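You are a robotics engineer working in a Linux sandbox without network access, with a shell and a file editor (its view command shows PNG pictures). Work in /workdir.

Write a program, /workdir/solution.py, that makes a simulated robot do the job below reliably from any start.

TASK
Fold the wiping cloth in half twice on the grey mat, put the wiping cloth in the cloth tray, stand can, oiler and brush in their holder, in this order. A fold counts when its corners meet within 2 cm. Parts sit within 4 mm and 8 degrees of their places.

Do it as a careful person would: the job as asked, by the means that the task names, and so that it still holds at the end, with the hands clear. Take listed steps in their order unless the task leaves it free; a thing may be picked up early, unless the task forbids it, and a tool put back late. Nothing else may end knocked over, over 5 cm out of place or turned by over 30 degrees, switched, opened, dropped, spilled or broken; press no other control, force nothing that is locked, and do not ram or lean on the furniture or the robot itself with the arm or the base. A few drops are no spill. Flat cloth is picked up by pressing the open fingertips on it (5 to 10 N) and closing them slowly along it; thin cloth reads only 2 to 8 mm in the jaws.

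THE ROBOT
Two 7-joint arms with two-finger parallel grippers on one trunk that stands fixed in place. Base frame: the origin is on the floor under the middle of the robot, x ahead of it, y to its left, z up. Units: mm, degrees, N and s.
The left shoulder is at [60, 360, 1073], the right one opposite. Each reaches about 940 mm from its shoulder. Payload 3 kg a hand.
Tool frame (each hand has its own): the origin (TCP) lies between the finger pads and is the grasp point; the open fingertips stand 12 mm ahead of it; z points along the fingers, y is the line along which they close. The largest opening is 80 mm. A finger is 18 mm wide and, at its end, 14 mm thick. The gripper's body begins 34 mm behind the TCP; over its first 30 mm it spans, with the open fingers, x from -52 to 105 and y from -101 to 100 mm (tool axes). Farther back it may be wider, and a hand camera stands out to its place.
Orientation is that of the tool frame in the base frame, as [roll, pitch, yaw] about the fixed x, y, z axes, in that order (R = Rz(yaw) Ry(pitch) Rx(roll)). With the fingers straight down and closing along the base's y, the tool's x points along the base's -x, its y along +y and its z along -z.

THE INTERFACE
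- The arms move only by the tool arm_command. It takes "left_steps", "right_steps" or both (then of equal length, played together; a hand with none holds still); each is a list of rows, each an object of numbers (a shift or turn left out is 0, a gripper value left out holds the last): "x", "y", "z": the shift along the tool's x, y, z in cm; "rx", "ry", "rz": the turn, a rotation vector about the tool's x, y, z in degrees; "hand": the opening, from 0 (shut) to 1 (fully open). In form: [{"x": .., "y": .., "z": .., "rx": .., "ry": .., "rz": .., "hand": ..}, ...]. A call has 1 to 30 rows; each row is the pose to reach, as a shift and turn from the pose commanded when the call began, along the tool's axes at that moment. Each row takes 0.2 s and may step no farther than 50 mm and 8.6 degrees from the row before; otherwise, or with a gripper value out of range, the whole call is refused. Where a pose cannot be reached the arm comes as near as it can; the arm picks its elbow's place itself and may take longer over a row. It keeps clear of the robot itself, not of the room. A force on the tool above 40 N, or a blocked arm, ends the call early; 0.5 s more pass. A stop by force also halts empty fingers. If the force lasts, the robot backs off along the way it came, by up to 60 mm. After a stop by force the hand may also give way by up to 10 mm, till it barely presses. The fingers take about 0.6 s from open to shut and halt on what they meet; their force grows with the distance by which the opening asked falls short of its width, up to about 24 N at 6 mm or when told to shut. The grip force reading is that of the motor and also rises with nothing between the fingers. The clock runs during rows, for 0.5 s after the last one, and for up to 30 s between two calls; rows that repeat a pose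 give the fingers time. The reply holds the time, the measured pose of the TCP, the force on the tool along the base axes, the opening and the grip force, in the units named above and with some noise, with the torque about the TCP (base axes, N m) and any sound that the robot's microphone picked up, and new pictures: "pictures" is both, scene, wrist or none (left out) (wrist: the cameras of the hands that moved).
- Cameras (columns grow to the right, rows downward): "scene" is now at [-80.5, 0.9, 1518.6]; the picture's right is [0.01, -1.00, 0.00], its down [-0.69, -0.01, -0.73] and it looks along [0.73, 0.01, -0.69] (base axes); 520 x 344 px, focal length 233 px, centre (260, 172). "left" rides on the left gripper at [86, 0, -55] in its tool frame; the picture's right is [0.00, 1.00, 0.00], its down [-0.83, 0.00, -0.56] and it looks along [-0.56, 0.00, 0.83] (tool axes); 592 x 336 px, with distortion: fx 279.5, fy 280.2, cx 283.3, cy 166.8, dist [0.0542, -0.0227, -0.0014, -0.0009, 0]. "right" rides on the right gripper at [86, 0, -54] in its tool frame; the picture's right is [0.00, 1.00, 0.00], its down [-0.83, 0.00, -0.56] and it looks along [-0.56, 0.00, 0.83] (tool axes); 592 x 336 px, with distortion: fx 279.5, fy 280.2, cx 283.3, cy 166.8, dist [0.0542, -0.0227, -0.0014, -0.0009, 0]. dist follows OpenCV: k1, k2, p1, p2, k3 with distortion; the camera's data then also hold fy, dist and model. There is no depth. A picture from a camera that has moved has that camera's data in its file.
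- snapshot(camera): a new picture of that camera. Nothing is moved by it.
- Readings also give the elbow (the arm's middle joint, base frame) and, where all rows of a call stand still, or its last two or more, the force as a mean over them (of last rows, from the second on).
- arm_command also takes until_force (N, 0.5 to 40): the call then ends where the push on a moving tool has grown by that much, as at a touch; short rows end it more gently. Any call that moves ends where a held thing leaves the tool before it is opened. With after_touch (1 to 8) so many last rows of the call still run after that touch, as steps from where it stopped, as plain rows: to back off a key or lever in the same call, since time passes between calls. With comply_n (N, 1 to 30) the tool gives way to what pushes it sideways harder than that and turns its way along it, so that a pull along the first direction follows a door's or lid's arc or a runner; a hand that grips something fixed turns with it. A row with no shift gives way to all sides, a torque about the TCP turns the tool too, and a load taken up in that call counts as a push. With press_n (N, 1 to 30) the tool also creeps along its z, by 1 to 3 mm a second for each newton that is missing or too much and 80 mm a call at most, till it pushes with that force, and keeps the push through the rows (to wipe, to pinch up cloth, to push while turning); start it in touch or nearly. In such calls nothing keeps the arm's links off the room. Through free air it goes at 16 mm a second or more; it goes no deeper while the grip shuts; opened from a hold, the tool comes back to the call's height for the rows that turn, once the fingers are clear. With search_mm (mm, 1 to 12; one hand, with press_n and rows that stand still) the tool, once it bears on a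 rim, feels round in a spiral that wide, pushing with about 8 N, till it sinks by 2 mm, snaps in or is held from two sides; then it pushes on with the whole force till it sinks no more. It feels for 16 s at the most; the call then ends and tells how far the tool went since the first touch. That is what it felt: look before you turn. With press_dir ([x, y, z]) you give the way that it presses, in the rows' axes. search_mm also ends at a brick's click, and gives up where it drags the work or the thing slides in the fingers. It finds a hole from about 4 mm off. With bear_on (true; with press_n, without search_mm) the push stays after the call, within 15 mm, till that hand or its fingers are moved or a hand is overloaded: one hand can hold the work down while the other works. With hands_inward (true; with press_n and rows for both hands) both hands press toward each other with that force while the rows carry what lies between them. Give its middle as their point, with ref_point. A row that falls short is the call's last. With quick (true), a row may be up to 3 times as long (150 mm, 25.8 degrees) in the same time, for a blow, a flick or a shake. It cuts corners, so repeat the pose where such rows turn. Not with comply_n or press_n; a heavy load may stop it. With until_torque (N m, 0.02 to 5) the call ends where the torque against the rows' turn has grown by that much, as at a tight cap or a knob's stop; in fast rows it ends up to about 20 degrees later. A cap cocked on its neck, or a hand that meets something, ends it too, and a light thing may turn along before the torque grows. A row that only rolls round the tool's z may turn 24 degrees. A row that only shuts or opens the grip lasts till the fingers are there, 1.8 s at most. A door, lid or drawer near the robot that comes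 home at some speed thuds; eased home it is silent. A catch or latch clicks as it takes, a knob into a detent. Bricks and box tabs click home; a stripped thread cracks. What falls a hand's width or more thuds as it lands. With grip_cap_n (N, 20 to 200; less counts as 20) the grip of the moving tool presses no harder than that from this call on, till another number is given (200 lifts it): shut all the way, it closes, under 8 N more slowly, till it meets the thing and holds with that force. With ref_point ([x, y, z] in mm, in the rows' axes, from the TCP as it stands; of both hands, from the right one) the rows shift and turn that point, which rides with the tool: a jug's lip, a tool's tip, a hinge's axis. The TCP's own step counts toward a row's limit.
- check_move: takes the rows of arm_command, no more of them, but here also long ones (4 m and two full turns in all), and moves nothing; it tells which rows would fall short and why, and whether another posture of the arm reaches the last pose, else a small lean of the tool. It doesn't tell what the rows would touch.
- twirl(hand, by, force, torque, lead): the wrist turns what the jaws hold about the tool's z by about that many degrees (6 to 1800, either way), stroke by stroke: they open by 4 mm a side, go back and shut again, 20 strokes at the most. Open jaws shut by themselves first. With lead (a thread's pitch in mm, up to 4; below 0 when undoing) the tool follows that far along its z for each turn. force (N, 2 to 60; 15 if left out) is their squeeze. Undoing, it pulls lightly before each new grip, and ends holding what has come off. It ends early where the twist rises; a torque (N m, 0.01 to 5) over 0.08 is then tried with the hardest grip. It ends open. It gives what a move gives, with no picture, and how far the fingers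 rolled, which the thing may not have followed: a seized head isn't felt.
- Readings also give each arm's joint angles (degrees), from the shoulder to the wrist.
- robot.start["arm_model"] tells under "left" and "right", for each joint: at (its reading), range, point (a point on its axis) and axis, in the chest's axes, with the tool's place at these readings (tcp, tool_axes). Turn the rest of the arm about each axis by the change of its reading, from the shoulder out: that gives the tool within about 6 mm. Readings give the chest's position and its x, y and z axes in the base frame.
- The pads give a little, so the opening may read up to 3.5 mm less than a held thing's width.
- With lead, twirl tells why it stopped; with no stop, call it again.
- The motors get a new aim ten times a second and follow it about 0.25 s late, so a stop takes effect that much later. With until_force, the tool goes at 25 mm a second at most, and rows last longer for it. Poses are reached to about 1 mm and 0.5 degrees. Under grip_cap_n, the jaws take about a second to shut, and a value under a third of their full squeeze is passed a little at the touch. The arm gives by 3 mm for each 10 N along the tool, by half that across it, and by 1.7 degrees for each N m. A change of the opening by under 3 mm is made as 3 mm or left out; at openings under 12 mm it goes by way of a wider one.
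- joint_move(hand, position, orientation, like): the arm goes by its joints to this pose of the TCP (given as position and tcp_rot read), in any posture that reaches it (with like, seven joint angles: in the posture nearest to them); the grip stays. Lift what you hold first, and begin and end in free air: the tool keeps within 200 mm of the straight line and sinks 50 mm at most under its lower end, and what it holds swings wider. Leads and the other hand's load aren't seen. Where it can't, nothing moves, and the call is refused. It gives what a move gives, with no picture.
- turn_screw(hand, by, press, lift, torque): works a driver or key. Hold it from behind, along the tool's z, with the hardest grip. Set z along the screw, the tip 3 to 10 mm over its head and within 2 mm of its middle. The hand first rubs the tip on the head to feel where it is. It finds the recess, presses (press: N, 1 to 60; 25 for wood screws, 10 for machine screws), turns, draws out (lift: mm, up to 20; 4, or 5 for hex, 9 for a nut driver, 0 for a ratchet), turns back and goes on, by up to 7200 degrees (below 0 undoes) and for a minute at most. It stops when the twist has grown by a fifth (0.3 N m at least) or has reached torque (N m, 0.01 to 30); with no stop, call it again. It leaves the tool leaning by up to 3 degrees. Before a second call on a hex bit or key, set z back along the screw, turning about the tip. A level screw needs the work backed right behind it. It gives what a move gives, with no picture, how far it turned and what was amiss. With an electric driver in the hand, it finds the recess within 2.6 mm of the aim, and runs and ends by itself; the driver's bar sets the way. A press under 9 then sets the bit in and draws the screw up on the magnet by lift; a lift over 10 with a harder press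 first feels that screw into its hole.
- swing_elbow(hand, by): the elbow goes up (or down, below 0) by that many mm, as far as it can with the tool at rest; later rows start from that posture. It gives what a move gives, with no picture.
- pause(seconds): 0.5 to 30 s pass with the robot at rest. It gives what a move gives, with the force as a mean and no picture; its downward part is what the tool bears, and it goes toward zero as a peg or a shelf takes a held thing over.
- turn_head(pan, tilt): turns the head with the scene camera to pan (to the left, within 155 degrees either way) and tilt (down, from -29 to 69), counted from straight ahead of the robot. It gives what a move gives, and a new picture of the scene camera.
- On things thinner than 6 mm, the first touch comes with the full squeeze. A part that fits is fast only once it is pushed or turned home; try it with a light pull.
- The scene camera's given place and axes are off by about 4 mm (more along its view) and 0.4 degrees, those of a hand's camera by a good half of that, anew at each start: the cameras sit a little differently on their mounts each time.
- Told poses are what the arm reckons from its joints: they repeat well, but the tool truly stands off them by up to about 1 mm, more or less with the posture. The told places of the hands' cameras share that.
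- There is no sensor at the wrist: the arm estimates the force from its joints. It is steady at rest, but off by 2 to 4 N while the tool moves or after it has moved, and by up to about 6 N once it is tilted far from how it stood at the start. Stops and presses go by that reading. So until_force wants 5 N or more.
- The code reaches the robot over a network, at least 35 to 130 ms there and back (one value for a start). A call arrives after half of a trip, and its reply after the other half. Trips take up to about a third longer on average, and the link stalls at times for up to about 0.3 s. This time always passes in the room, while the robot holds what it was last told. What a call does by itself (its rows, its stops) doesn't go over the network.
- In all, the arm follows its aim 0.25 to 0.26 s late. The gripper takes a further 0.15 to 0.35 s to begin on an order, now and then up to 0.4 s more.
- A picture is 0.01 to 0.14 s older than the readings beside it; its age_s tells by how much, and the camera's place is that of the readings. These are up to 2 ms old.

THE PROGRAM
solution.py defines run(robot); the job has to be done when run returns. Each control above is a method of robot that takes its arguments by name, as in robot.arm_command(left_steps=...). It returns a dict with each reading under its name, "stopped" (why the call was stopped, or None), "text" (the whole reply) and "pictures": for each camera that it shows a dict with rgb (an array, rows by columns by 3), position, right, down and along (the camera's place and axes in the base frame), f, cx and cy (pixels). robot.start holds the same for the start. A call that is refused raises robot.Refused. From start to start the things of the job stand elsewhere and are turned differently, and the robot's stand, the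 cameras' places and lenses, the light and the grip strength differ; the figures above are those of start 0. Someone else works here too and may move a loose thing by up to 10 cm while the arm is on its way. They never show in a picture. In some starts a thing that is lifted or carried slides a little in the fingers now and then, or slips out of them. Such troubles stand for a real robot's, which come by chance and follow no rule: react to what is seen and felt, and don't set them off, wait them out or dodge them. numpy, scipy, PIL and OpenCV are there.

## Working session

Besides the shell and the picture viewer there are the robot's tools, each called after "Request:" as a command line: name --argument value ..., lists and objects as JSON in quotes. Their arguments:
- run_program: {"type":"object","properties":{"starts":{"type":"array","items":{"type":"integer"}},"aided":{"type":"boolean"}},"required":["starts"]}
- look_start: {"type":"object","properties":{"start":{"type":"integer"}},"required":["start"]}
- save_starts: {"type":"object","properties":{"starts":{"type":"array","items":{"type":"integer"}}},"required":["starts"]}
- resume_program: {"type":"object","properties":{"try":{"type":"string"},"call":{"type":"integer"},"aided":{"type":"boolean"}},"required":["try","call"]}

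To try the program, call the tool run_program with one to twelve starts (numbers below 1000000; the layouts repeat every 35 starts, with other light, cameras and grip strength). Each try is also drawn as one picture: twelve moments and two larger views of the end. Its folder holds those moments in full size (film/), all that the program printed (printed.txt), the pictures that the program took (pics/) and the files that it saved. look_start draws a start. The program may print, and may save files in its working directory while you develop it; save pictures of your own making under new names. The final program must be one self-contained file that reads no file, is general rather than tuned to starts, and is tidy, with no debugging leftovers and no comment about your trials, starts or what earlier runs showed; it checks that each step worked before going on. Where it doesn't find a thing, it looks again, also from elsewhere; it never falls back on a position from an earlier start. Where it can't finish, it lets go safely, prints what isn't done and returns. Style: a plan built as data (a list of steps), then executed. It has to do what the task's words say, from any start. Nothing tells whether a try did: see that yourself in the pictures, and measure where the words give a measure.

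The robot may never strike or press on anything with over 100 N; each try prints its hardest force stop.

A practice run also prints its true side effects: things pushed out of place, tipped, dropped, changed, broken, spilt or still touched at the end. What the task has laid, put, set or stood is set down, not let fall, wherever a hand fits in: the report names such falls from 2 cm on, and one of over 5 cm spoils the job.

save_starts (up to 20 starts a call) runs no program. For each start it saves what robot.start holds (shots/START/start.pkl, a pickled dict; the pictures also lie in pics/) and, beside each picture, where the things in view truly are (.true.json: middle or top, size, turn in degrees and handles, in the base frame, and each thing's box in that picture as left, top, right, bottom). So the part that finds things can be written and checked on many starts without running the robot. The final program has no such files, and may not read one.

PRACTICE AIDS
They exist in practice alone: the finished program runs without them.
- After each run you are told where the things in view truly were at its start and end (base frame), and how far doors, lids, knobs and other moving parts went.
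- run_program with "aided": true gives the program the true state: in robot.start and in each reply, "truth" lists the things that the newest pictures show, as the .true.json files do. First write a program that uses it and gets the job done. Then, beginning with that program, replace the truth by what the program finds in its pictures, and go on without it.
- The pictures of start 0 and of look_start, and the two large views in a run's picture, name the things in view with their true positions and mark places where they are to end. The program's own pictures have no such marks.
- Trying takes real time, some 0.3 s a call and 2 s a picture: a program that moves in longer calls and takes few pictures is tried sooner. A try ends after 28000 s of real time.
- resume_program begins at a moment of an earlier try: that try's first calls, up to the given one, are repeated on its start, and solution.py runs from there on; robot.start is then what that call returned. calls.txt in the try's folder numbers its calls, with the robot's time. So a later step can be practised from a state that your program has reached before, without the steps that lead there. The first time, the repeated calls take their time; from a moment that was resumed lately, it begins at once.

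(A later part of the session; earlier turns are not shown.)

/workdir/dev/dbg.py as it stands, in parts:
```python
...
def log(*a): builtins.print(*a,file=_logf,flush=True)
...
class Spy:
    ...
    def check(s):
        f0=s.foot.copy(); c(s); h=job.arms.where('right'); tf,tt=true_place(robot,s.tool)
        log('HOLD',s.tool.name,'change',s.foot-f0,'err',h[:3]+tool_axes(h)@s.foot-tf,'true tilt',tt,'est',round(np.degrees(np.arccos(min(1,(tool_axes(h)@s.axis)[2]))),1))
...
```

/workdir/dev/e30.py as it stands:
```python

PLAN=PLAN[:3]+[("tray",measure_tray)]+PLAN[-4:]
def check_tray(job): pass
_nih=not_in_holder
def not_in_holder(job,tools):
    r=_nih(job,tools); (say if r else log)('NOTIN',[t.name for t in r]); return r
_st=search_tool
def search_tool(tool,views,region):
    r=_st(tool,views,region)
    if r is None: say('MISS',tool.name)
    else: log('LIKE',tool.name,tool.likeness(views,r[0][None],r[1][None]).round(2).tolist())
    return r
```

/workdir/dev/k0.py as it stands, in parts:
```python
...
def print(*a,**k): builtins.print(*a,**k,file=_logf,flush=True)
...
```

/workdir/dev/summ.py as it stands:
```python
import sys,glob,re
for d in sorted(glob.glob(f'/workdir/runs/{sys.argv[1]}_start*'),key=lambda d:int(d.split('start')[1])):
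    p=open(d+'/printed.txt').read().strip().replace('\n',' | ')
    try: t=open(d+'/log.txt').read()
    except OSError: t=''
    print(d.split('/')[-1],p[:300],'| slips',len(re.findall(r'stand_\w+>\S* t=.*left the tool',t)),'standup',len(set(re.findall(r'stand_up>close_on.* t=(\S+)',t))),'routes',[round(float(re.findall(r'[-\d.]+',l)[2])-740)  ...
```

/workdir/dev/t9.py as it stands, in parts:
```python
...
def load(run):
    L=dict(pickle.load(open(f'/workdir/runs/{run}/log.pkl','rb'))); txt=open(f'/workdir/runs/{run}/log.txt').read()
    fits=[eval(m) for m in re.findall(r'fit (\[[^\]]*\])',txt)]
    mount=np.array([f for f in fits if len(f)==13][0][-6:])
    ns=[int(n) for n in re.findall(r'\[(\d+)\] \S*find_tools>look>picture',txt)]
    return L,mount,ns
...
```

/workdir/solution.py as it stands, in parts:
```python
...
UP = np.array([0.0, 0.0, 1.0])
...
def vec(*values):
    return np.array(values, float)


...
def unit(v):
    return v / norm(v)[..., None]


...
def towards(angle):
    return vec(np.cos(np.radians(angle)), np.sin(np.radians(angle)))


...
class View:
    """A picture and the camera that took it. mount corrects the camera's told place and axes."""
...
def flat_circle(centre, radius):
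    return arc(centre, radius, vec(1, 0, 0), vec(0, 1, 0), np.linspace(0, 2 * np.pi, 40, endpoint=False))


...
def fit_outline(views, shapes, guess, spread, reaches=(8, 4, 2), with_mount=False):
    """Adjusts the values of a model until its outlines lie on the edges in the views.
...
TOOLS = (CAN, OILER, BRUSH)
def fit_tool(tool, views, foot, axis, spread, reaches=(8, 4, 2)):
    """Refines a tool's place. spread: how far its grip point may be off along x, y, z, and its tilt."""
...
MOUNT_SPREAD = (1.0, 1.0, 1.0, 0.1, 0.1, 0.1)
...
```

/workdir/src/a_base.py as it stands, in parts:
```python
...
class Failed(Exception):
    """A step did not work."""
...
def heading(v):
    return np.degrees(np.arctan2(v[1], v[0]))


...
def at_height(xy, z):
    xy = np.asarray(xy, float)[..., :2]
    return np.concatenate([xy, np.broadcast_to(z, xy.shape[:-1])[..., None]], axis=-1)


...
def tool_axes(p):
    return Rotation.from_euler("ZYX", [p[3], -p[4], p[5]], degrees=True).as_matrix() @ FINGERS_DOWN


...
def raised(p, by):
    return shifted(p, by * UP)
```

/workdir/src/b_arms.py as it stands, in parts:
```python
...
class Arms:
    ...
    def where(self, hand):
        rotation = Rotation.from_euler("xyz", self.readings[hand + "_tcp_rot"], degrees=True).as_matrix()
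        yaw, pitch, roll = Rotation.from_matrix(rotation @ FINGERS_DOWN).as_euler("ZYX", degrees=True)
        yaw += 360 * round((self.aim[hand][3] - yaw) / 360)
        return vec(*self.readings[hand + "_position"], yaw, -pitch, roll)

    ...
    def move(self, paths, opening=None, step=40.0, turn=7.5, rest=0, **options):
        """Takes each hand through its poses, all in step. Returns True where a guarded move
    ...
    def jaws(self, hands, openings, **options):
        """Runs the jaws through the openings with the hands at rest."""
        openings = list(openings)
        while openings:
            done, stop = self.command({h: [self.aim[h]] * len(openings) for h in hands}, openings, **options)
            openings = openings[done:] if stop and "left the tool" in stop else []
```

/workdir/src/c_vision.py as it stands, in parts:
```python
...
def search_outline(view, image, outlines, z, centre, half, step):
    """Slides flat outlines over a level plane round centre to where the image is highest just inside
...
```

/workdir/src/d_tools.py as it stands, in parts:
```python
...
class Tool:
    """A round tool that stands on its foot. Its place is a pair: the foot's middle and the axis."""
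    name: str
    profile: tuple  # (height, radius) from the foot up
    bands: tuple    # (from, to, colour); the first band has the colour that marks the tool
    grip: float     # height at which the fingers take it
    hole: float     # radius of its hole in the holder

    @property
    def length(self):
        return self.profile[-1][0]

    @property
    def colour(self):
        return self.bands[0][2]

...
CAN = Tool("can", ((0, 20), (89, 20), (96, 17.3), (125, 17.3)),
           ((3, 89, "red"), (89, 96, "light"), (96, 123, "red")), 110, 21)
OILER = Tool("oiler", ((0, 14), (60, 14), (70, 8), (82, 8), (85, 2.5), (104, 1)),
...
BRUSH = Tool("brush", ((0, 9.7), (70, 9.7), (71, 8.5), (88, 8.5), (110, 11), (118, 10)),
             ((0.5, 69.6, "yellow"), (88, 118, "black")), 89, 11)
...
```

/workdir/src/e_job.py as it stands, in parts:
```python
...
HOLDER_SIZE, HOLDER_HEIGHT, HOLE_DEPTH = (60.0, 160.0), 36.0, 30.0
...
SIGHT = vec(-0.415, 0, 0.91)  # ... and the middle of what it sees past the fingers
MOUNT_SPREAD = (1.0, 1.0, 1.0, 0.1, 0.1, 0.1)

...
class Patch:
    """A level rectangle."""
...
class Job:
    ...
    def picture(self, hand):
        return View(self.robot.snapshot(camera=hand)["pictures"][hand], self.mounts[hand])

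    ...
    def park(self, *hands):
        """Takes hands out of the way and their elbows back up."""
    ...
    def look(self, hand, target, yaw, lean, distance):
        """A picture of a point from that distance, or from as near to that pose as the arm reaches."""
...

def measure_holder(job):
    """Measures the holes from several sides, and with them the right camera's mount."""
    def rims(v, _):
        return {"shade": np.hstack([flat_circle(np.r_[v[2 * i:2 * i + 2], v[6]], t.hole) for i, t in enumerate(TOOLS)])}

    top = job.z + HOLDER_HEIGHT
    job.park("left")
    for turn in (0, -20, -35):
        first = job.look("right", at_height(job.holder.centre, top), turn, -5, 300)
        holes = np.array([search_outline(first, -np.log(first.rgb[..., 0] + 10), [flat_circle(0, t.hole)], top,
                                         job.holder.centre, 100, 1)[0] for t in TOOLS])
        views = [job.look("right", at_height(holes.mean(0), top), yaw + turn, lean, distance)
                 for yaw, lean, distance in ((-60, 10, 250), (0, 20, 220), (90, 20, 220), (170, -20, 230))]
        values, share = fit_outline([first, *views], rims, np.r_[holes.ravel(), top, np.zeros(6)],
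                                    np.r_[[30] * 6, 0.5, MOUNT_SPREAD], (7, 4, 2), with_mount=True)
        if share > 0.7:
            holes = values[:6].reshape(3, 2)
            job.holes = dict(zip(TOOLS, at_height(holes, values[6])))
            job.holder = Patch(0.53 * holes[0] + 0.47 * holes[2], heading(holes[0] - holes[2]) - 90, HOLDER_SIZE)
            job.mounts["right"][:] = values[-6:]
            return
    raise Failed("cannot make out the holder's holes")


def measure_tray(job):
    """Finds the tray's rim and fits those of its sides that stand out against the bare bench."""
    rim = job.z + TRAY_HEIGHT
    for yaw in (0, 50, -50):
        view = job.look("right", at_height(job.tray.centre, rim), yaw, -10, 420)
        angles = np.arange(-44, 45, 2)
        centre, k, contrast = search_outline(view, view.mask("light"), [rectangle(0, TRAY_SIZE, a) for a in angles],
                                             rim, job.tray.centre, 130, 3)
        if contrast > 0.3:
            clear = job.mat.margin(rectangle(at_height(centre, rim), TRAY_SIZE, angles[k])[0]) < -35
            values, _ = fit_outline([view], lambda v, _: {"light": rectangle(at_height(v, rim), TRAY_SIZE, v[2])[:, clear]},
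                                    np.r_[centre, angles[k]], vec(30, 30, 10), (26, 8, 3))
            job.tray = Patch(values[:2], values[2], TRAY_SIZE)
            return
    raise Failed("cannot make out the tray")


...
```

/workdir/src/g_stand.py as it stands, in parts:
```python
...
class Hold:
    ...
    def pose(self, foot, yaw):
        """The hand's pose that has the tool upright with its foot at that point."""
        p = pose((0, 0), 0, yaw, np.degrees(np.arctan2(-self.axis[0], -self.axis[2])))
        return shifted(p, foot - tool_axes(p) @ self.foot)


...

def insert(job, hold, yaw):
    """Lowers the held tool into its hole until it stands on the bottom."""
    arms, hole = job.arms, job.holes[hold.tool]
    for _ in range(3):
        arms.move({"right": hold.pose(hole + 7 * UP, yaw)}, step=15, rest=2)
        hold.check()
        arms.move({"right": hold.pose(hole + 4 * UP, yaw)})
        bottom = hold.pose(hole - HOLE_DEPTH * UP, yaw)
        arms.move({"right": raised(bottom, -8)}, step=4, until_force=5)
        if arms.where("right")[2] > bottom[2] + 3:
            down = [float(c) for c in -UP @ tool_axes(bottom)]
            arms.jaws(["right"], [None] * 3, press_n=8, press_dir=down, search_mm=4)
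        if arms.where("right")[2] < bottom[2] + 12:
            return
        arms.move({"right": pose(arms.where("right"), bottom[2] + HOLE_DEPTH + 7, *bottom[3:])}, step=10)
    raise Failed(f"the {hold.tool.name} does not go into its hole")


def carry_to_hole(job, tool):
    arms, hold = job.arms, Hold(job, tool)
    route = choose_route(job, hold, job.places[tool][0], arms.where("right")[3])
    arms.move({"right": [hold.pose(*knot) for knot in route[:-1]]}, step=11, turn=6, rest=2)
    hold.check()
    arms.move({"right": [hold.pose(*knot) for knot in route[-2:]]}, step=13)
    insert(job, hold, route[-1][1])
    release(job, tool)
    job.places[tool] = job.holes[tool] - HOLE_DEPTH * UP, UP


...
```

```bash
cd /workdir/dev; cat > t10a.py <<'EOF'
import glob,re,pickle,numpy as np
out={}
for d in sorted(glob.glob('/workdir/runs/04[124]_start*')):
    t=open(d+'/log.txt').read(); L=dict(pickle.load(open(d+'/log.pkl','rb')))
    hv=[int(n) for n in re.findall(r'\[(\d+)\] \S*measure_holder>\S*picture',t)]
    if not hv:
        seg=t[t.index('STEP measure the holder'):]; seg=seg[:seg.index('STEP',5)]
        hv=[int(n) for n in re.findall(r'\[(\d+)\] \S*picture',seg)]
    seg=t[t.index('STEP measure the holder'):]; seg=seg[:seg.index('STEP',5)]
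    hv=[int(n) for n in re.findall(r'\[(\d+)\] \S*picture',seg)]
    f=[eval(m) for m in re.findall(r'fit (\[[^\]]*\])',t)]
    h=[x for x in f if len(x)==13][0]
    st=re.findall(r'\[(\d+)\] \S*still_there>picture.*\n.*\n.*\nSTILL True (\w+) at \[([^\]]*)\]',t)
    st=[(L[int(n)]['pictures']['right'],name,np.array(p.split(),float),L[int(n)].get('right_tcp_rot')) for n,name,p in st][1::2]
    out[d.split('/')[-1]]=dict(views=[L[n]['pictures']['right'] for n in hv],h=np.array(h),st=st)
    print(d,len(hv),len(st))
pickle.dump(out,open('/tmp/cal.pkl','wb'))
EOF
python t10a.py | tail -3
cd /workdir/runs; python - <<'EOF'
import glob,re,pickle,numpy as np
P=[]
for d in sorted(glob.glob('04[0124]_start*')):
    L=pickle.load(open(d+'/log.pkl','rb')); T={}
    for n,r in L:
        for t in r.get('truth') or []:
            if 'centre' in t: T[t['name']]=t['centre']
    p=np.array([T[k] for k in ('cleaner can','oiler','dusting brush')])
    if abs(p[:,0]-641).max()<4 and abs(p[:,2]-[808,798,805]).max()<2: P.append(p)
P=np.array(P); print(len(P),P.mean(0).round(2),P.min(0),P.max(0))
EOF
```

```text
/workdir/runs/044_start72 5 3
/workdir/runs/044_start73 5 1
/workdir/runs/044_start74 5 3
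46 [[ 641.63  -83.04  808.  ]
 [ 641.8  -143.04  798.  ]
 [ 642.04 -192.61  805.  ]] [[ 641.  -84.  808.]
 [ 641. -144.  798.]
 [ 641. -194.  805.]] [[ 643.  -82.  808.]
 [ 643. -142.  798.]
 [ 643. -192.  805.]]
```

```bash
cd /workdir/dev; cat > t10.py <<'EOF'
import runpy,pickle,sys,numpy as np
from multiprocessing import Pool
g=runpy.run_path('/workdir/solution.py'); globals().update({k:v for k,v in g.items() if not k.startswith('__') and k not in('log',)})
D=pickle.load(open('/tmp/cal.pkl','rb')); TN={t.name:t for t in TOOLS}
OFF=(0,-60,-109.6)
def variant(d,rigid,bias,zs,ms=MOUNT_SPREAD):
    views=[View(p,np.zeros(6)) for p in d['views']]; h=d['h']
    def centres(v): return [v[:2]+o*towards(v[2]+90) for o in OFF] if rigid else v[:6].reshape(3,2)
    n=3 if rigid else 6
    def rims(v,_): return {'shade':np.hstack([flat_circle(np.r_[c,v[n]],t.hole+v[n+1]) for c,t in zip(centres(v),TOOLS)])}
    g0=np.r_[(h[0],h[1],0) if rigid else h[:6],776.2,0,np.zeros(6)]
    v,share=fit_outline(views,rims,g0,np.r_[[30]*n,zs,bias,ms],(7,4,2),with_mount=True)
    mount=v[-6:]; errs=[]
    for p,name,true,_ in d['st']:
        view=View(p,mount); t=TN[name]; true=np.r_[true[:2],740.2]
        f,a,s=fit_tool(t,[view],true,UP,(5,5,0.05,0.01),(6,3,1.5))
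        ahead=unit(vec(*p['along'][:2])); e=(f-true)[:2]; errs.append([e@ahead,e@(-ahead[1],ahead[0])])
    errs+=[[np.nan]*2]*(3-len(errs)); c=np.array(centres(v))
    return np.r_[np.array(errs[:3])[:,0],np.nanmean(errs,0),c[0],c[2],v[n],v[n+1],mount[:3]]
V={'cur':(0,1e-3,.5),'rigid':(1,1e-3,.5),'rigid+b':(1,1,.5),'rigid+b z':(1,1,.1),'free+b':(0,1,.1)}
def one(k): return [variant(D[k],*a) for a in V.values()]
if __name__=='__main__':
    R=np.array(Pool(8).map(one,list(D))); np.set_printoptions(precision=2)
    print('can oiler brush ex ey | holes | z bias | mount')
    for i,n in enumerate(V): print(n,'\n mean',np.nanmean(R[:,i],0),'\n std ',np.nanstd(R[:,i],0),'\n max ',np.nanmax(abs(R[:,i]-np.nanmean(R[:,i],0)),0))
EOF
mkdir -p /tmp/pf; cd /tmp/pf; time python /workdir/dev/t10.py
```

```text
can oiler brush ex ey | holes | z bias | mount
cur 
 mean [   0.36    0.22    0.19    0.31    0.15  641.73  -83.16  641.79 -192.84  775.91    0.     -0.07    0.6     0.45] 
 std  [0.99 1.06 0.98 0.93 0.77 0.67 0.89 0.68 0.64 0.21 0.   1.21 0.95 1.  ] 
 max  [2.73 2.44 2.09 2.78 1.8  1.36 3.3  1.3  1.23 0.61 0.   2.56 2.37 2.85]
rigid 
 mean [   0.39    0.18    0.25    0.31    0.14  641.73  -83.12  641.79 -192.72  775.92    0.     -0.07    0.59    0.55] 
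 std  [0.79 1.05 1.04 0.9  0.77 0.67 0.65 0.67 0.65 0.25 0.   1.21 0.92 1.71] 
 max  [1.89 2.32 2.1  1.71 1.8  1.33 1.92 1.3  1.92 0.71 0.   2.56 2.42 4.79]
rigid+b 
 mean [   0.38    0.18    0.25    0.3     0.14  641.74  -83.12  641.79 -192.72  775.9     0.03   -0.08    0.59    0.49] 
 std  [0.82 1.04 1.05 0.9  0.77 0.66 0.65 0.67 0.65 0.25 0.1  1.21 0.92 1.63] 
 max  [1.9  2.33 2.14 1.72 1.81 1.31 1.93 1.3  1.93 0.7  0.17 2.55 2.4  4.46]
rigid+b z 
 mean [   0.51    0.41    0.4     0.47    0.15  641.7   -83.12  641.75 -192.72  776.18    0.02   -0.06    0.75    0.4 ] 
 std  [0.8  0.92 0.99 0.84 0.77 0.67 0.65 0.67 0.65 0.02 0.1  1.21 0.92 1.62] 
 max  [1.8  1.74 2.06 1.84 1.8  1.3  1.9  1.29 1.9  0.05 0.19 2.56 2.52 4.4 ]
free+b 
 mean [   0.41    0.49    0.3     0.46    0.17  641.69  -83.15  641.76 -192.87  776.18    0.04   -0.05    0.78    0.21] 
 std  [1.26 0.97 1.   0.99 0.78 0.67 1.   0.67 0.68 0.02 0.16 1.21 0.98 0.34] 
 max  [3.94 2.04 2.17 3.44 1.8  1.32 3.71 1.28 1.63 0.04 0.44 2.56 2.33 1.06]
real	1m18.614s
user	2m31.751s
sys	0m1.232s
```

```bash
cd /workdir/dev; python - <<'EOF'
s=open('t10.py').read()
s=s.replace("e=(f-true)[:2];","e=(f-true)[:2]-(np.array(centres(v))[TOOLS.index(t)]-(641.75,-83.1+OFF[TOOLS.index(t)]));")
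s=s.replace("V={'cur':(0,1e-3,.5),'rigid':(1,1e-3,.5),'rigid+b':(1,1,.5),'rigid+b z':(1,1,.1),'free+b':(0,1,.1)}","V={'cur':(0,1e-3,.5),'rigid':(1,1e-3,.5),'rigid z':(1,1e-3,.1),'rigid+b z':(1,1,.1),'rigid z wide':(1,1e-3,.1,(1,1,2,.1,.1,.1)),'rigid z tight':(1,1e-3,.1,(.5,.5,.7,.05,.05,.05))}")
open('t10.py','w').write(s)
EOF
cd /tmp/pf; time python /workdir/dev/t10.py
```

```text
can oiler brush ex ey | holes | z bias | mount
cur 
 mean [   0.44    0.2     0.26    0.35    0.18  641.73  -83.16  641.79 -192.84  775.91    0.     -0.07    0.6     0.45] 
 std  [1.09 0.75 0.72 0.73 0.47 0.67 0.89 0.68 0.64 0.21 0.   1.21 0.95 1.  ] 
 max  [3.99 1.7  1.59 2.88 1.38 1.36 3.3  1.3  1.23 0.61 0.   2.56 2.37 2.85]
rigid 
 mean [   0.43    0.24    0.25    0.33    0.14  641.73  -83.12  641.79 -192.72  775.92    0.     -0.07    0.59    0.55] 
 std  [0.56 0.76 0.74 0.57 0.42 0.67 0.65 0.67 0.65 0.25 0.   1.21 0.92 1.71] 
 max  [1.76 1.61 1.68 1.2  0.91 1.33 1.92 1.3  1.92 0.71 0.   2.56 2.42 4.79]
rigid z 
 mean [   0.6     0.49    0.43    0.53    0.13  641.69  -83.12  641.75 -192.72  776.18    0.     -0.06    0.74    0.45] 
 std  [0.57 0.63 0.68 0.51 0.42 0.67 0.65 0.67 0.65 0.02 0.   1.21 0.92 1.72] 
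 max  [1.54 1.21 1.57 1.4  0.9  1.31 1.9  1.29 1.9  0.05 0.   2.56 2.55 4.77]
rigid+b z 
 mean [   0.59    0.5     0.43    0.52    0.14  641.7   -83.12  641.75 -192.72  776.18    0.02   -0.06    0.75    0.4 ] 
 std  [0.6  0.62 0.7  0.52 0.41 0.67 0.65 0.67 0.65 0.02 0.1  1.21 0.92 1.62] 
 max  [1.54 1.21 1.62 1.36 0.92 1.3  1.9  1.29 1.9  0.05 0.19 2.56 2.52 4.4 ]
rigid z wide 
 mean [   0.65    0.44    0.47    0.54    0.14  641.69  -83.13  641.75 -192.73  776.18    0.     -0.06    0.73    0.52] 
 std  [0.5  0.61 0.7  0.5  0.42 0.67 0.66 0.68 0.66 0.02 0.   1.21 0.89 2.35] 
 max  [1.31 1.24 1.67 1.25 0.86 1.31 2.08 1.29 2.08 0.04 0.   2.56 2.6  7.15]
rigid z tight 
 mean [   0.53    0.44    0.36    0.48    0.11  641.68  -83.11  641.75 -192.71  776.17    0.     -0.07    0.69    0.46] 
 std  [0.74 0.67 0.75 0.64 0.43 0.67 0.63 0.67 0.63 0.02 0.   1.14 0.9  1.17] 
 max  [2.19 1.29 1.76 2.25 0.94 1.31 1.71 1.3  1.71 0.06 0.   2.49 2.38 2.82]
real	1m36.948s
user	3m5.200s
sys	0m1.480s
```

```bash
cd /workdir/src; python - <<'EOF'
def sub(path, old, new):
    s=open(path).read(); assert s.count(old)==1,(path,old[:50],s.count(old)); open(path,'w').write(s.replace(old,new))
sub('d_tools.py','''    hole: float     # radius of its hole in the holder
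''','''    hole: float     # radius of its hole in the holder ...
    seat: float     # ... and how far that lies from the holder's middle
''')
sub('d_tools.py','110, 21)','110, 21, 51.5)')
sub('d_tools.py','83, 15)','83, 15, -8.5)')
sub('d_tools.py','89, 11)','89, 11, -58.1)')
sub('e_job.py','MOUNT_SPREAD = (1.0, 1.0, 1.0,','MOUNT_SPREAD = (1.0, 1.0, 2.0,')
s=open('e_job.py').read()
a=s.index('def measure_holder'); b=s.index('def measure_tray')
s=s[:a]+'''def measure_holder(job):
    """Measures the holes from several sides, and with them the right camera's mount."""
    def holes(v):
        return {t: at_height(v[:2] + t.seat * towards(v[3] + 90), v[2]) for t in TOOLS}

    def rims(v, _):
        return {"shade": np.hstack([flat_circle(middle, t.hole) for t, middle in holes(v).items()])}

    top = job.z + HOLDER_HEIGHT
    job.park("left")
    for turn in (0, -20, -35):
        first = job.look("right", at_height(job.holder.centre, top), turn, -5, 300)
        widest, narrowest = (search_outline(first, -np.log(first.rgb[..., 0] + 10), [flat_circle(0, t.hole)], top,
                                            job.holder.centre, 100, 1)[0] for t in (CAN, BRUSH))
        middle = at_height(widest - CAN.seat * unit(widest - narrowest + 1e-6), top)
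        views = [job.look("right", middle, yaw + turn, lean, distance)
                 for yaw, lean, distance in ((-60, 10, 250), (0, 20, 220), (90, 20, 220), (170, -20, 230))]
        values, share = fit_outline([first, *views], rims, np.r_[middle, heading(widest - narrowest) - 90, np.zeros(6)],
                                    np.r_[30, 30, 0.5, 30, MOUNT_SPREAD], (7, 4, 2), with_mount=True)
        if share > 0.7:
            job.holder, job.holes = Patch(values[:2], values[3], HOLDER_SIZE), holes(values)
            job.mounts["right"][:] = values[-6:]
            return
    raise Failed("cannot make out the holder's holes")


'''+s[b:]
open('e_job.py','w').write(s)
s=open('g_stand.py').read()
a=s.index('def insert'); b=s.index('def carry_to_hole')
s=s[:a]+'''def insert(job, hold, yaw):
    """Lowers the held tool into its hole until it stands on the bottom. Where its foot meets the rim, it is
    lifted and tried a little aside: mostly along the jaws, since these centre it across."""
    arms, hole = job.arms, job.holes[hold.tool]
    shifts = sorted(((1.5 * (i + j / 2), 1.3 * j) for i in range(-4, 5) for j in range(-2, 3)),
                    key=lambda shift: np.hypot(shift[0], 1.7 * shift[1]))
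    arms.move({"right": hold.pose(hole + 7 * UP, yaw)}, step=15, rest=2)
    hold.check()
    for along, across in shifts[:25]:
        mouth = hold.pose(hole + at_height(along * towards(yaw) + across * towards(yaw + 90), 0), yaw)
        arms.move({"right": raised(mouth, 4)}, rest=1)
        if not arms.move({"right": raised(mouth, -6)}, step=2, until_force=5):
            arms.move({"right": raised(mouth, -HOLE_DEPTH - 8)}, step=3, until_force=6)
        if 3 < mouth[2] - arms.where("right")[2] < HOLE_DEPTH - 3:
            down = [float(c) for c in -UP @ tool_axes(mouth)]
            arms.jaws(["right"], [None] * 3, press_n=8, press_dir=down, search_mm=2)
        if mouth[2] - arms.where("right")[2] > HOLE_DEPTH - 12:
            return
        arms.move({"right": pose(arms.aim["right"], mouth[2] + 5, *mouth[3:])}, step=10, rest=1)
        hold.check()
    raise Failed(f"the {hold.tool.name} does not go into its hole")


'''+s[b:]
open('g_stand.py','w').write(s)
EOF
cd ../dev; sed -i 's/PLAN=PLAN\[:3\]/PLAN=PLAN[:3]/' e30.py; cat >> summ.py <<'EOF'
    ins=re.split(r'STEP stand the ',t)[1:]
    if ins: print('      probes',[len(re.findall(r'insert>check>check>picture',s)) for s in ins],'press',[len(re.findall(r'insert>jaws',s)) for s in ins],'hold err',[re.sub(r'\s+',' ',m[-1]) for s in ins for m in [re.findall(r'HOLD.*err \[([^\]]*)\]',s)] if m])
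EOF
./mk2.sh dbg.py e30.py
```

```text
ok run
```

Request:
run_program --starts '[73,68,43,40,67,74]' --aided true

```text
start 73: the program ran to its end; ended at 253 s after 119 calls; force stops 0; side effects: none; picture: runs/045_start73/film.png
truly, at the start (base frame, mm): wiping cloth middle [765.0, 195.0, 742.0], its own corners [[604.0, 327.0, 741.0], [633.0, 33.0, 741.0], [926.0, 79.0, 741.0], [899.0, 343.0, 741.0]], 95% lying open; grey mat top [760.0, 200.0, 740.0], turned -90.0 degrees; cloth tray top [818.0, -135.0, 744.0], turned -90.0 degrees; cleaner can middle [596.0, -336.0, 802.0], turned -70.0 degrees; oiler middle [828.0, -326.0, 792.0], turned -91.0 degrees; dusting brush middle [704.0, -327.0, 799.0], turned -98.0 degrees
truly, at the end (base frame, mm): wiping cloth middle [765.0, 195.0, 742.0], its own corners [[604.0, 327.0, 741.0], [633.0, 33.0, 741.0], [926.0, 79.0, 741.0], [899.0, 343.0, 741.0]], 95% lying open; grey mat top [760.0, 200.0, 740.0], turned -90.0 degrees; cloth tray top [818.0, -135.0, 744.0], turned -90.0 degrees; cleaner can middle [641.0, -84.0, 808.0], turned -70.0 degrees; oiler middle [642.0, -143.0, 798.0], turned -60.0 degrees; dusting brush middle [642.0, -193.0, 805.0], turned -83.0 degrees

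start 68: the program ran to its end; ended at 243 s after 118 calls; force stops 0; side effects: none; picture: runs/045_start68/film.png
truly, at the start (base frame, mm): wiping cloth middle [765.0, 195.0, 742.0], its own corners [[604.0, 327.0, 741.0], [633.0, 33.0, 741.0], [926.0, 79.0, 741.0], [899.0, 343.0, 741.0]], 95% lying open; grey mat top [760.0, 200.0, 740.0], turned -90.0 degrees; cloth tray top [818.0, -135.0, 744.0], turned -90.0 degrees; cleaner can middle [635.0, -315.0, 802.0], turned -101.0 degrees; oiler middle [714.0, -278.0, 792.0], turned -103.0 degrees; dusting brush middle [781.0, -290.0, 799.0], turned -50.0 degrees; cloth tray middle [818.0, -135.0, 755.0], turned -90.0 degrees
truly, at the end (base frame, mm): wiping cloth middle [765.0, 195.0, 742.0], its own corners [[604.0, 327.0, 741.0], [633.0, 33.0, 741.0], [926.0, 79.0, 741.0], [899.0, 343.0, 741.0]], 95% lying open; grey mat top [760.0, 200.0, 740.0], turned -90.0 degrees; cloth tray top [818.0, -135.0, 744.0], turned -90.0 degrees; cleaner can middle [642.0, -84.0, 808.0], turned -101.0 degrees; oiler middle [643.0, -144.0, 798.0], turned -72.0 degrees; dusting brush middle [642.0, -194.0, 805.0], turned -35.0 degrees

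start 43: the program ran to its end; ended at 369 s after 161 calls; force stops 0; side effects: none; picture: runs/045_start43/film.png
truly, at the start (base frame, mm): wiping cloth middle [765.0, 195.0, 742.0], its own corners [[604.0, 327.0, 741.0], [633.0, 33.0, 741.0], [926.0, 79.0, 741.0], [899.0, 343.0, 741.0]], 95% lying open; grey mat top [760.0, 200.0, 740.0], turned -90.0 degrees; cloth tray top [818.0, -135.0, 744.0], turned -90.0 degrees; cleaner can middle [646.0, -303.0, 802.0], turned -76.0 degrees; oiler middle [798.0, -352.0, 792.0], turned -103.0 degrees; dusting brush middle [818.0, -302.0, 799.0], turned -71.0 degrees
truly, at the end (base frame, mm): wiping cloth middle [765.0, 195.0, 742.0], its own corners [[604.0, 327.0, 741.0], [633.0, 33.0, 741.0], [926.0, 79.0, 741.0], [899.0, 343.0, 741.0]], 95% lying open; grey mat top [760.0, 200.0, 740.0], turned -90.0 degrees; cloth tray top [818.0, -135.0, 744.0], turned -90.0 degrees; cleaner can middle [642.0, -84.0, 808.0], turned -66.0 degrees; oiler middle [642.0, -144.0, 798.0], turned -73.0 degrees; dusting brush middle [643.0, -192.0, 805.0], turned -56.0 degrees
NOTIN ['can']
MISS can

start 40: the program ran to its end; ended at 250 s after 118 calls; force stops 0; side effects: none; picture: runs/045_start40/film.png
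truly, at the start (base frame, mm): wiping cloth middle [765.0, 195.0, 742.0], its own corners [[604.0, 327.0, 741.0], [633.0, 33.0, 741.0], [926.0, 79.0, 741.0], [899.0, 343.0, 741.0]], 95% lying open; grey mat top [760.0, 200.0, 740.0], turned -90.0 degrees; cloth tray top [818.0, -135.0, 744.0], turned -90.0 degrees; cleaner can middle [646.0, -328.0, 802.0], turned -85.0 degrees; oiler middle [732.0, -332.0, 792.0], turned -68.0 degrees; dusting brush middle [739.0, -285.0, 799.0], turned -76.0 degrees; cloth tray middle [818.0, -135.0, 755.0], turned -90.0 degrees
truly, at the end (base frame, mm): wiping cloth middle [765.0, 195.0, 742.0], its own corners [[604.0, 327.0, 741.0], [633.0, 33.0, 741.0], [926.0, 79.0, 741.0], [899.0, 343.0, 741.0]], 95% lying open; grey mat top [760.0, 200.0, 740.0], turned -90.0 degrees; cloth tray top [818.0, -135.0, 744.0], turned -90.0 degrees; cleaner can middle [642.0, -83.0, 808.0], turned -85.0 degrees; oiler middle [641.0, -143.0, 798.0], turned -53.0 degrees; dusting brush middle [641.0, -192.0, 805.0], turned -61.0 degrees

start 67: the program ran to its end; ended at 247 s after 118 calls; force stops 0; side effects: none; picture: runs/045_start67/film.png
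truly, at the start (base frame, mm): wiping cloth middle [765.0, 195.0, 742.0], its own corners [[604.0, 327.0, 741.0], [633.0, 33.0, 741.0], [926.0, 79.0, 741.0], [899.0, 343.0, 741.0]], 95% lying open; grey mat top [760.0, 200.0, 740.0], turned -90.0 degrees; cloth tray top [818.0, -135.0, 744.0], turned -90.0 degrees; cleaner can middle [616.0, -349.0, 802.0], turned -105.0 degrees; oiler middle [614.0, -278.0, 792.0], turned -86.0 degrees; dusting brush middle [744.0, -324.0, 799.0], turned -63.0 degrees
truly, at the end (base frame, mm): wiping cloth middle [765.0, 195.0, 742.0], its own corners [[604.0, 327.0, 741.0], [633.0, 33.0, 741.0], [926.0, 79.0, 741.0], [899.0, 343.0, 741.0]], 95% lying open; grey mat top [760.0, 200.0, 740.0], turned -90.0 degrees; cloth tray top [818.0, -135.0, 744.0], turned -90.0 degrees; cleaner can middle [643.0, -84.0, 808.0], turned -105.0 degrees; oiler middle [643.0, -144.0, 798.0], turned -57.0 degrees; dusting brush middle [642.0, -194.0, 805.0], turned -48.0 degrees

start 74: the program ran to its end; ended at 369 s after 151 calls; force stops 0; side effects: none; picture: runs/045_start74/film.png
truly, at the start (base frame, mm): wiping cloth middle [765.0, 195.0, 742.0], its own corners [[604.0, 327.0, 741.0], [633.0, 33.0, 741.0], [926.0, 79.0, 741.0], [899.0, 343.0, 741.0]], 95% lying open; grey mat top [760.0, 200.0, 740.0], turned -90.0 degrees; cloth tray top [818.0, -135.0, 744.0], turned -90.0 degrees; cleaner can middle [586.0, -308.0, 802.0], turned -89.0 degrees; oiler middle [734.0, -287.0, 792.0], turned -116.0 degrees; dusting brush middle [706.0, -337.0, 799.0], turned -56.0 degrees
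truly, at the end (base frame, mm): wiping cloth middle [765.0, 195.0, 742.0], its own corners [[604.0, 327.0, 741.0], [633.0, 33.0, 741.0], [926.0, 79.0, 741.0], [899.0, 343.0, 741.0]], 95% lying open; grey mat top [760.0, 200.0, 740.0], turned -90.0 degrees; cloth tray top [818.0, -135.0, 744.0], turned -90.0 degrees; cleaner can middle [642.0, -82.0, 808.0], turned -89.0 degrees; oiler middle [694.0, -236.0, 754.0], turned 177.0 degrees; dusting brush middle [706.0, -337.0, 799.0], turned -56.0 degrees; cloth tray middle [818.0, -135.0, 755.0], turned -90.0 degrees
ERROR stand the oiler in the holder Failed('the oiler keeps getting away')
```

```bash
cd /workdir; python dev/summ.py 045; grep -hE "fit \[" runs/045*/log.txt | awk 'NF==13'
```

```text
045_start40  | slips 0 standup 0 routes [10, 10, 10]
      probes [1, 1, 1] press [0, 0, 0] hold err ['-0.5 0.3 0.7', '-0.6 -0.8 0.2', '-0.8 -0.8 0.8']
045_start43 NOTIN ['can'] | MISS can | slips 1 standup 1 routes [10, 10, 10, 10]
      probes [1, 1, 1] press [0, 0, 0] hold err ['-0.4 0.3 0.2', '-1. -0.4 -0.1', '-1.5 -0.9 -0.3']
045_start67  | slips 0 standup 0 routes [10, 10, 10]
      probes [1, 1, 1] press [0, 0, 0] hold err ['1.4 1. 0.5', ' 0.5 -0.1 0.2', '1.5 0.6 1.1']
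045_start68  | slips 0 standup 0 routes [10, 10, 10]
      probes [1, 1, 1] press [0, 0, 0] hold err [' 0.5 -1.1 -0.2', '-0.1 -0.5 -0.3', '-0.1 -1. 0.7']
045_start73  | slips 0 standup 0 routes [10, 25, 10]
      probes [1, 1, 1] press [0, 0, 0] hold err ['0.9 0.4 0.9', '0. 0.6 0. ', '1.1 0.4 1.2']
045_start74 ERROR stand the oiler in the holder Failed('the oiler keeps getting away') | slips 2 standup 14 routes [11, 11]
      probes [1, 0] press [0, 0] hold err ['0.8 0.3 0.5']
```

```bash
cd /workdir/runs; grep -A90 "^STEP stand the oiler" 045_start74/log.txt | grep -vE "taken|share|look>|LIKE" | cut -c1-250 | head -70; echo; grep -A120 "^STEP stand the can" 045_start43/log.txt | grep -vE "taken|share|look>|LIKE" | cut -c1-250 | head -50
```

```text
STEP stand the oiler in the holder
FIND oiler at [ 734. -287.  740.] tilt 0 err [0.1 0.9 0.8] 0.0
FIND brush at [ 706. -337.  740.] tilt 0 err [0.7 0.4 0.8] 0.0
GRIP [ 734.1 -286.1  823.8  -75.    20.     0. ] 21.761244328874973
[66] pick_up>travel t=149.5  | r [ 734.2 -285.7  869.3  -74.8   20.    -0.1] F[-0.4, 0.4, 1.0] o=36.3 g=0.2 
[67] pick_up>g>still_there>picture t=None right 
STILL True oiler at [ 734. -287.  740.] tilt 0 err [-0.5  0.8  0.8] 0.0
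[68] stand_in_holder>pick_up t=152.0  | r [ 733.5 -286.2  826.9  -74.8   20.    -0.1] F[-1.6, -0.3, 2.2] o=36.3 g=0.0 
[69] stand_in_holder>pick_up t=153.2  | r [ 733.7 -286.1  823.9  -75.3   20.     0. ] F[-0.5, 0.7, 2.1] o=36.3 g=0.1 
[70] pick_up>g>still_there>picture t=None right 
STILL True oiler at [ 734. -287.  740.] tilt 0 err [-0.2  0.6  0.8] 0.0
[71] stand_in_holder>pick_up t=154.1  | r [ 733.7 -286.2  823.9  -75.3   20.     0. ] F[-0.8, 0.7, 1.8] o=36.3 g=0.0 
[72] pick_up>close_on>jaws t=157.6  | r [ 733.6 -286.2  823.9  -74.8   20.    -0. ] F[-0.8, 0.4, 1.9] o=14.9 g=38.5 
ROUTE [ 733.8 -286.4  750.8  -74.8] [ 715.5 -279.2  750.8  -74.8] [ 669.8 -261.1  750.8  -74.8] [ 642.4 -250.3  750.8   -7.4] [ 642.4 -250.3  786.1   60. ] [ 642.4 -142.8  786.1   60. ]
[73] stand_in_holder>carry_to_hole t=161.9  | r [ 655.6 -255.5  834.8  -40.6   20.1    0.3] F[-0.7, 1.3, 2.2] o=4.2 g=43.0 stopped in row 15 (right hand): the held thing left the tool; the commanded pose is now the measured one
[74] stand_in_holder>carry_to_hole t=165.2  | r [ 643.3 -249.7  859.1   39.6   20.2   -0.2] F[-1.6, 0.3, 0.0] o=0.0 g=30.5 stopped in row 15 (right hand): the held thing left the tool; the commanded pose is now the measured one
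FIND oiler at [ 694. -236.  702.] tilt 90 err [ -3.1 -51.   51.6] 89.9
FIND brush at [ 706. -337.  740.] tilt 0 err [0.6 0.6 0.8] 0.0
[81] stand_up>travel t=185.3  | r [ 664.3 -196.3  965.7   18.5  -22.4   -0.1] F[-1.4, 1.4, 1.7] o=30.0 g=0.1 
[82] stand_up>travel t=189.0  | r [ 697.  -204.   802.1   86.   -50.4    0.1] F[-2.4, 2.9, 1.1] o=30.0 g=0.0 
[83] stand_in_holder>stand_up t=190.5  | r [ 697.1 -204.2  790.4   86.3  -50.3    0.4] F[-0.2, 1.4, 2.9] o=30.0 g=0.3 stopped in row 4 (right hand): the force on the tool changed by as much as was asked; the commanded pose now lies on the row's line,
[84] stand_up>close_on>jaws t=192.7  | r [ 696.9 -203.9  790.4   86.2  -49.8    0.3] F[-1.1, 2.4, 1.2] o=0.0 g=33.5 
[85] stand_up>close_on>jaws t=194.4  | r [ 696.9 -204.   790.4   86.2  -49.7    0.3] F[-0.3, 4.3, 3.5] o=35.9 g=0.0 
FIND oiler at [ 694. -236.  702.] tilt 90 err [ -3.2 -51.1  52.1] 90.4
FIND brush at [ 706. -337.  740.] tilt 0 err [0.8 0.4 0.8] 0.0
[92] stand_up>travel t=214.0  | r [ 675.2 -205.3  965.5   18.4  -22.4    0.3] F[-0.5, 2.1, 1.1] o=30.0 g=0.0 
[93] stand_up>travel t=217.7  | r [ 695.7 -203.8  802.3   86.   -50.2    0.2] F[-2.4, 2.8, 1.3] o=30.0 g=0.1 
[94] stand_in_holder>stand_up t=219.2  | r [ 696.8 -205.   790.4   86.3  -50.1    0.6] F[-1.1, 1.3, 2.1] o=30.0 g=0.1 stopped in row 4 (right hand): the force on the tool changed by as much as was asked; the commanded pose now lies on the row's line,
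[95] stand_up>close_on>jaws t=221.6  | r [ 696.6 -204.4  790.2   85.7  -50.1   -0.2] F[-0.9, 2.6, 0.9] o=0.0 g=32.0 
[96] stand_up>close_on>jaws t=223.2  | r [ 696.7 -204.3  790.6   85.8  -50.1   -0.1] F[-0.6, 1.3, 2.3] o=35.9 g=0.1 

STEP stand the can in the holder
[31] find_tools>glance>park>swing t=73.3  
[32] g>find_tools>glance>scene t=74.6  
FIND can at [ 646.  -303.   739.5] tilt 0 err [-0.8 -0.1  0.7] 0.0
FIND oiler at [ 798. -352.  740.] tilt 0 err [0.5 0.6 0.2] 0.0
FIND brush at [ 818. -302.  740.] tilt 0 err [-0.4  0.9  0.2] 0.0
GRIP [ 645.2 -303.1  850.2   30.    20.     0. ] 80.51397878713442
[39] pick_up>travel t=101.3  | r [ 645.5 -302.8  890.    30.    19.9    0.1] F[-0.3, 0.0, -1.5] o=55.0 g=0.1 
[40] pick_up>g>still_there>picture t=None right 
STILL True can at [ 646.  -303.   739.5] tilt 0 err [-1.  -0.6  0.7] 0.0
[41] stand_in_holder>pick_up t=103.7  | r [ 644.6 -303.7  853.4   29.9   20.     0.1] F[-1.3, 0.8, 0.6] o=55.0 g=0.3 
[42] stand_in_holder>pick_up t=105.0  | r [ 645.4 -303.9  850.4   29.9   19.9    0.1] F[-0.4, 0.9, -1.7] o=55.0 g=0.0 
[43] pick_up>g>still_there>picture t=None right 
STILL True can at [ 646.  -303.   739.5] tilt 0 err [-0.9 -0.3  0.7] 0.0
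[44] stand_in_holder>pick_up t=106.0  | r [ 645.8 -302.9  850.4   29.9   19.9    0.1] F[-0.8, 1.0, -0.8] o=55.0 g=0.2 
[45] pick_up>close_on>jaws t=108.8  | r [ 645.  -303.   850.1   30.1   20.2   -0.3] F[-0.9, -0.2, -1.1] o=34.6 g=30.7 
ROUTE [ 645.1 -303.3  750.2   30.1] [ 644.4 -293.9  750.2   30.1] [ 642.8 -270.6  750.2   30.1] [ 641.8 -256.7  750.2   30. ] [ 641.8 -256.7  785.7   30. ] [640.8 -83.2 785.7  30. ]
[46] stand_in_holder>carry_to_hole t=112.8  | r [ 642.  -256.6  895.4   30.1   20.2   -0.3] F[0.0, 1.5, -0.9] o=34.6 g=30.3 
[47] carry_to_hole>check>check>picture t=None right 
HOLD can change [0.3 0.  0. ] err [-1.  -1.2 -0.1] true tilt 0 est 0.2
[48] stand_in_holder>carry_to_hole t=114.7  | r [ 641.2 -215.6  895.9   29.9   20.6   -0. ] F[-0.3, 0.4, -1.2] o=19.0 g=0.2 stopped in row 5 (right hand): the held thing left the tool; the commanded pose is now the measured one
[49] stand_in_holder>carry_to_hole t=117.5  | r [640.7 -83.3 895.7  30.   20.6  -0. ] F[-0.2, 0.8, -0.7] o=0.0 g=21.3 
NOTIN ['can']
FIND can at [ 655.  -325.   697.5] tilt 90 err [-9.7 60.4 62.5] 90.2
FIND oiler at [ 798. -352.  740.] tilt 0 err [ 0.1 -0.   0.2] 0.0
FIND brush at [ 818. -302.  740.] tilt 0 err [-0.7  0.4  0.2] 0.0
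[60] stand_up>travel t=149.4  | r [ 661.  -373.5  804.1  -81.7  -50.    -0.1] F[-2.4, 0.0, -1.6] o=48.4 g=0.0 
[61] stand_in_holder>stand_up t=151.8  | r [ 661.4 -373.4  760.   -81.6  -49.9    0. ] F[-2.1, 0.5, -1.2] o=48.4 g=0.1 
[62] stand_up>close_on>jaws t=154.9  | r [ 661.4 -373.4  759.9  -81.7  -49.9    0. ] F[-2.0, 0.5, -1.2] o=34.4 g=30.8 
[63] stand_in_holder>stand_up t=160.2  | r [ 655.3 -345.4  970.2  -79.   -14.3    0.1] F[-1.6, -1.1, -2.1] o=34.4 g=30.5 
[64] stand_in_holder>stand_up t=165.2  | r [ 645.  -302.9  862.3  -75.2   40.     0.2] F[-0.6, 0.9, -0.2] o=34.3 g=30.7 
[65] stand_up>lift t=167.1  | r [ 645.  -303.3  851.5  -75.1   40.1    0.1] F[-0.5, 1.1, 1.1] o=34.3 g=31.5 stopped in row 6 (right hand): the force on the tool changed by as much as was asked; the commanded pose now lies on the row's line, as far al
[66] stand_up>release>jaws t=169.1  | r [ 645.  -303.2  851.4  -75.1   40.1    0.1] F[-0.7, 1.2, 1.2] o=49.3 g=0.1 
[67] release>lift t=170.8  | r [ 644.8 -302.6  906.5  -75.1   40.     0.1] F[0.2, 0.4, 0.5] o=49.3 g=0.0 
MISS can
[74] find_tools>glance>park>swing t=198.7  
[75] g>find_tools>glance>scene t=200.0  
```

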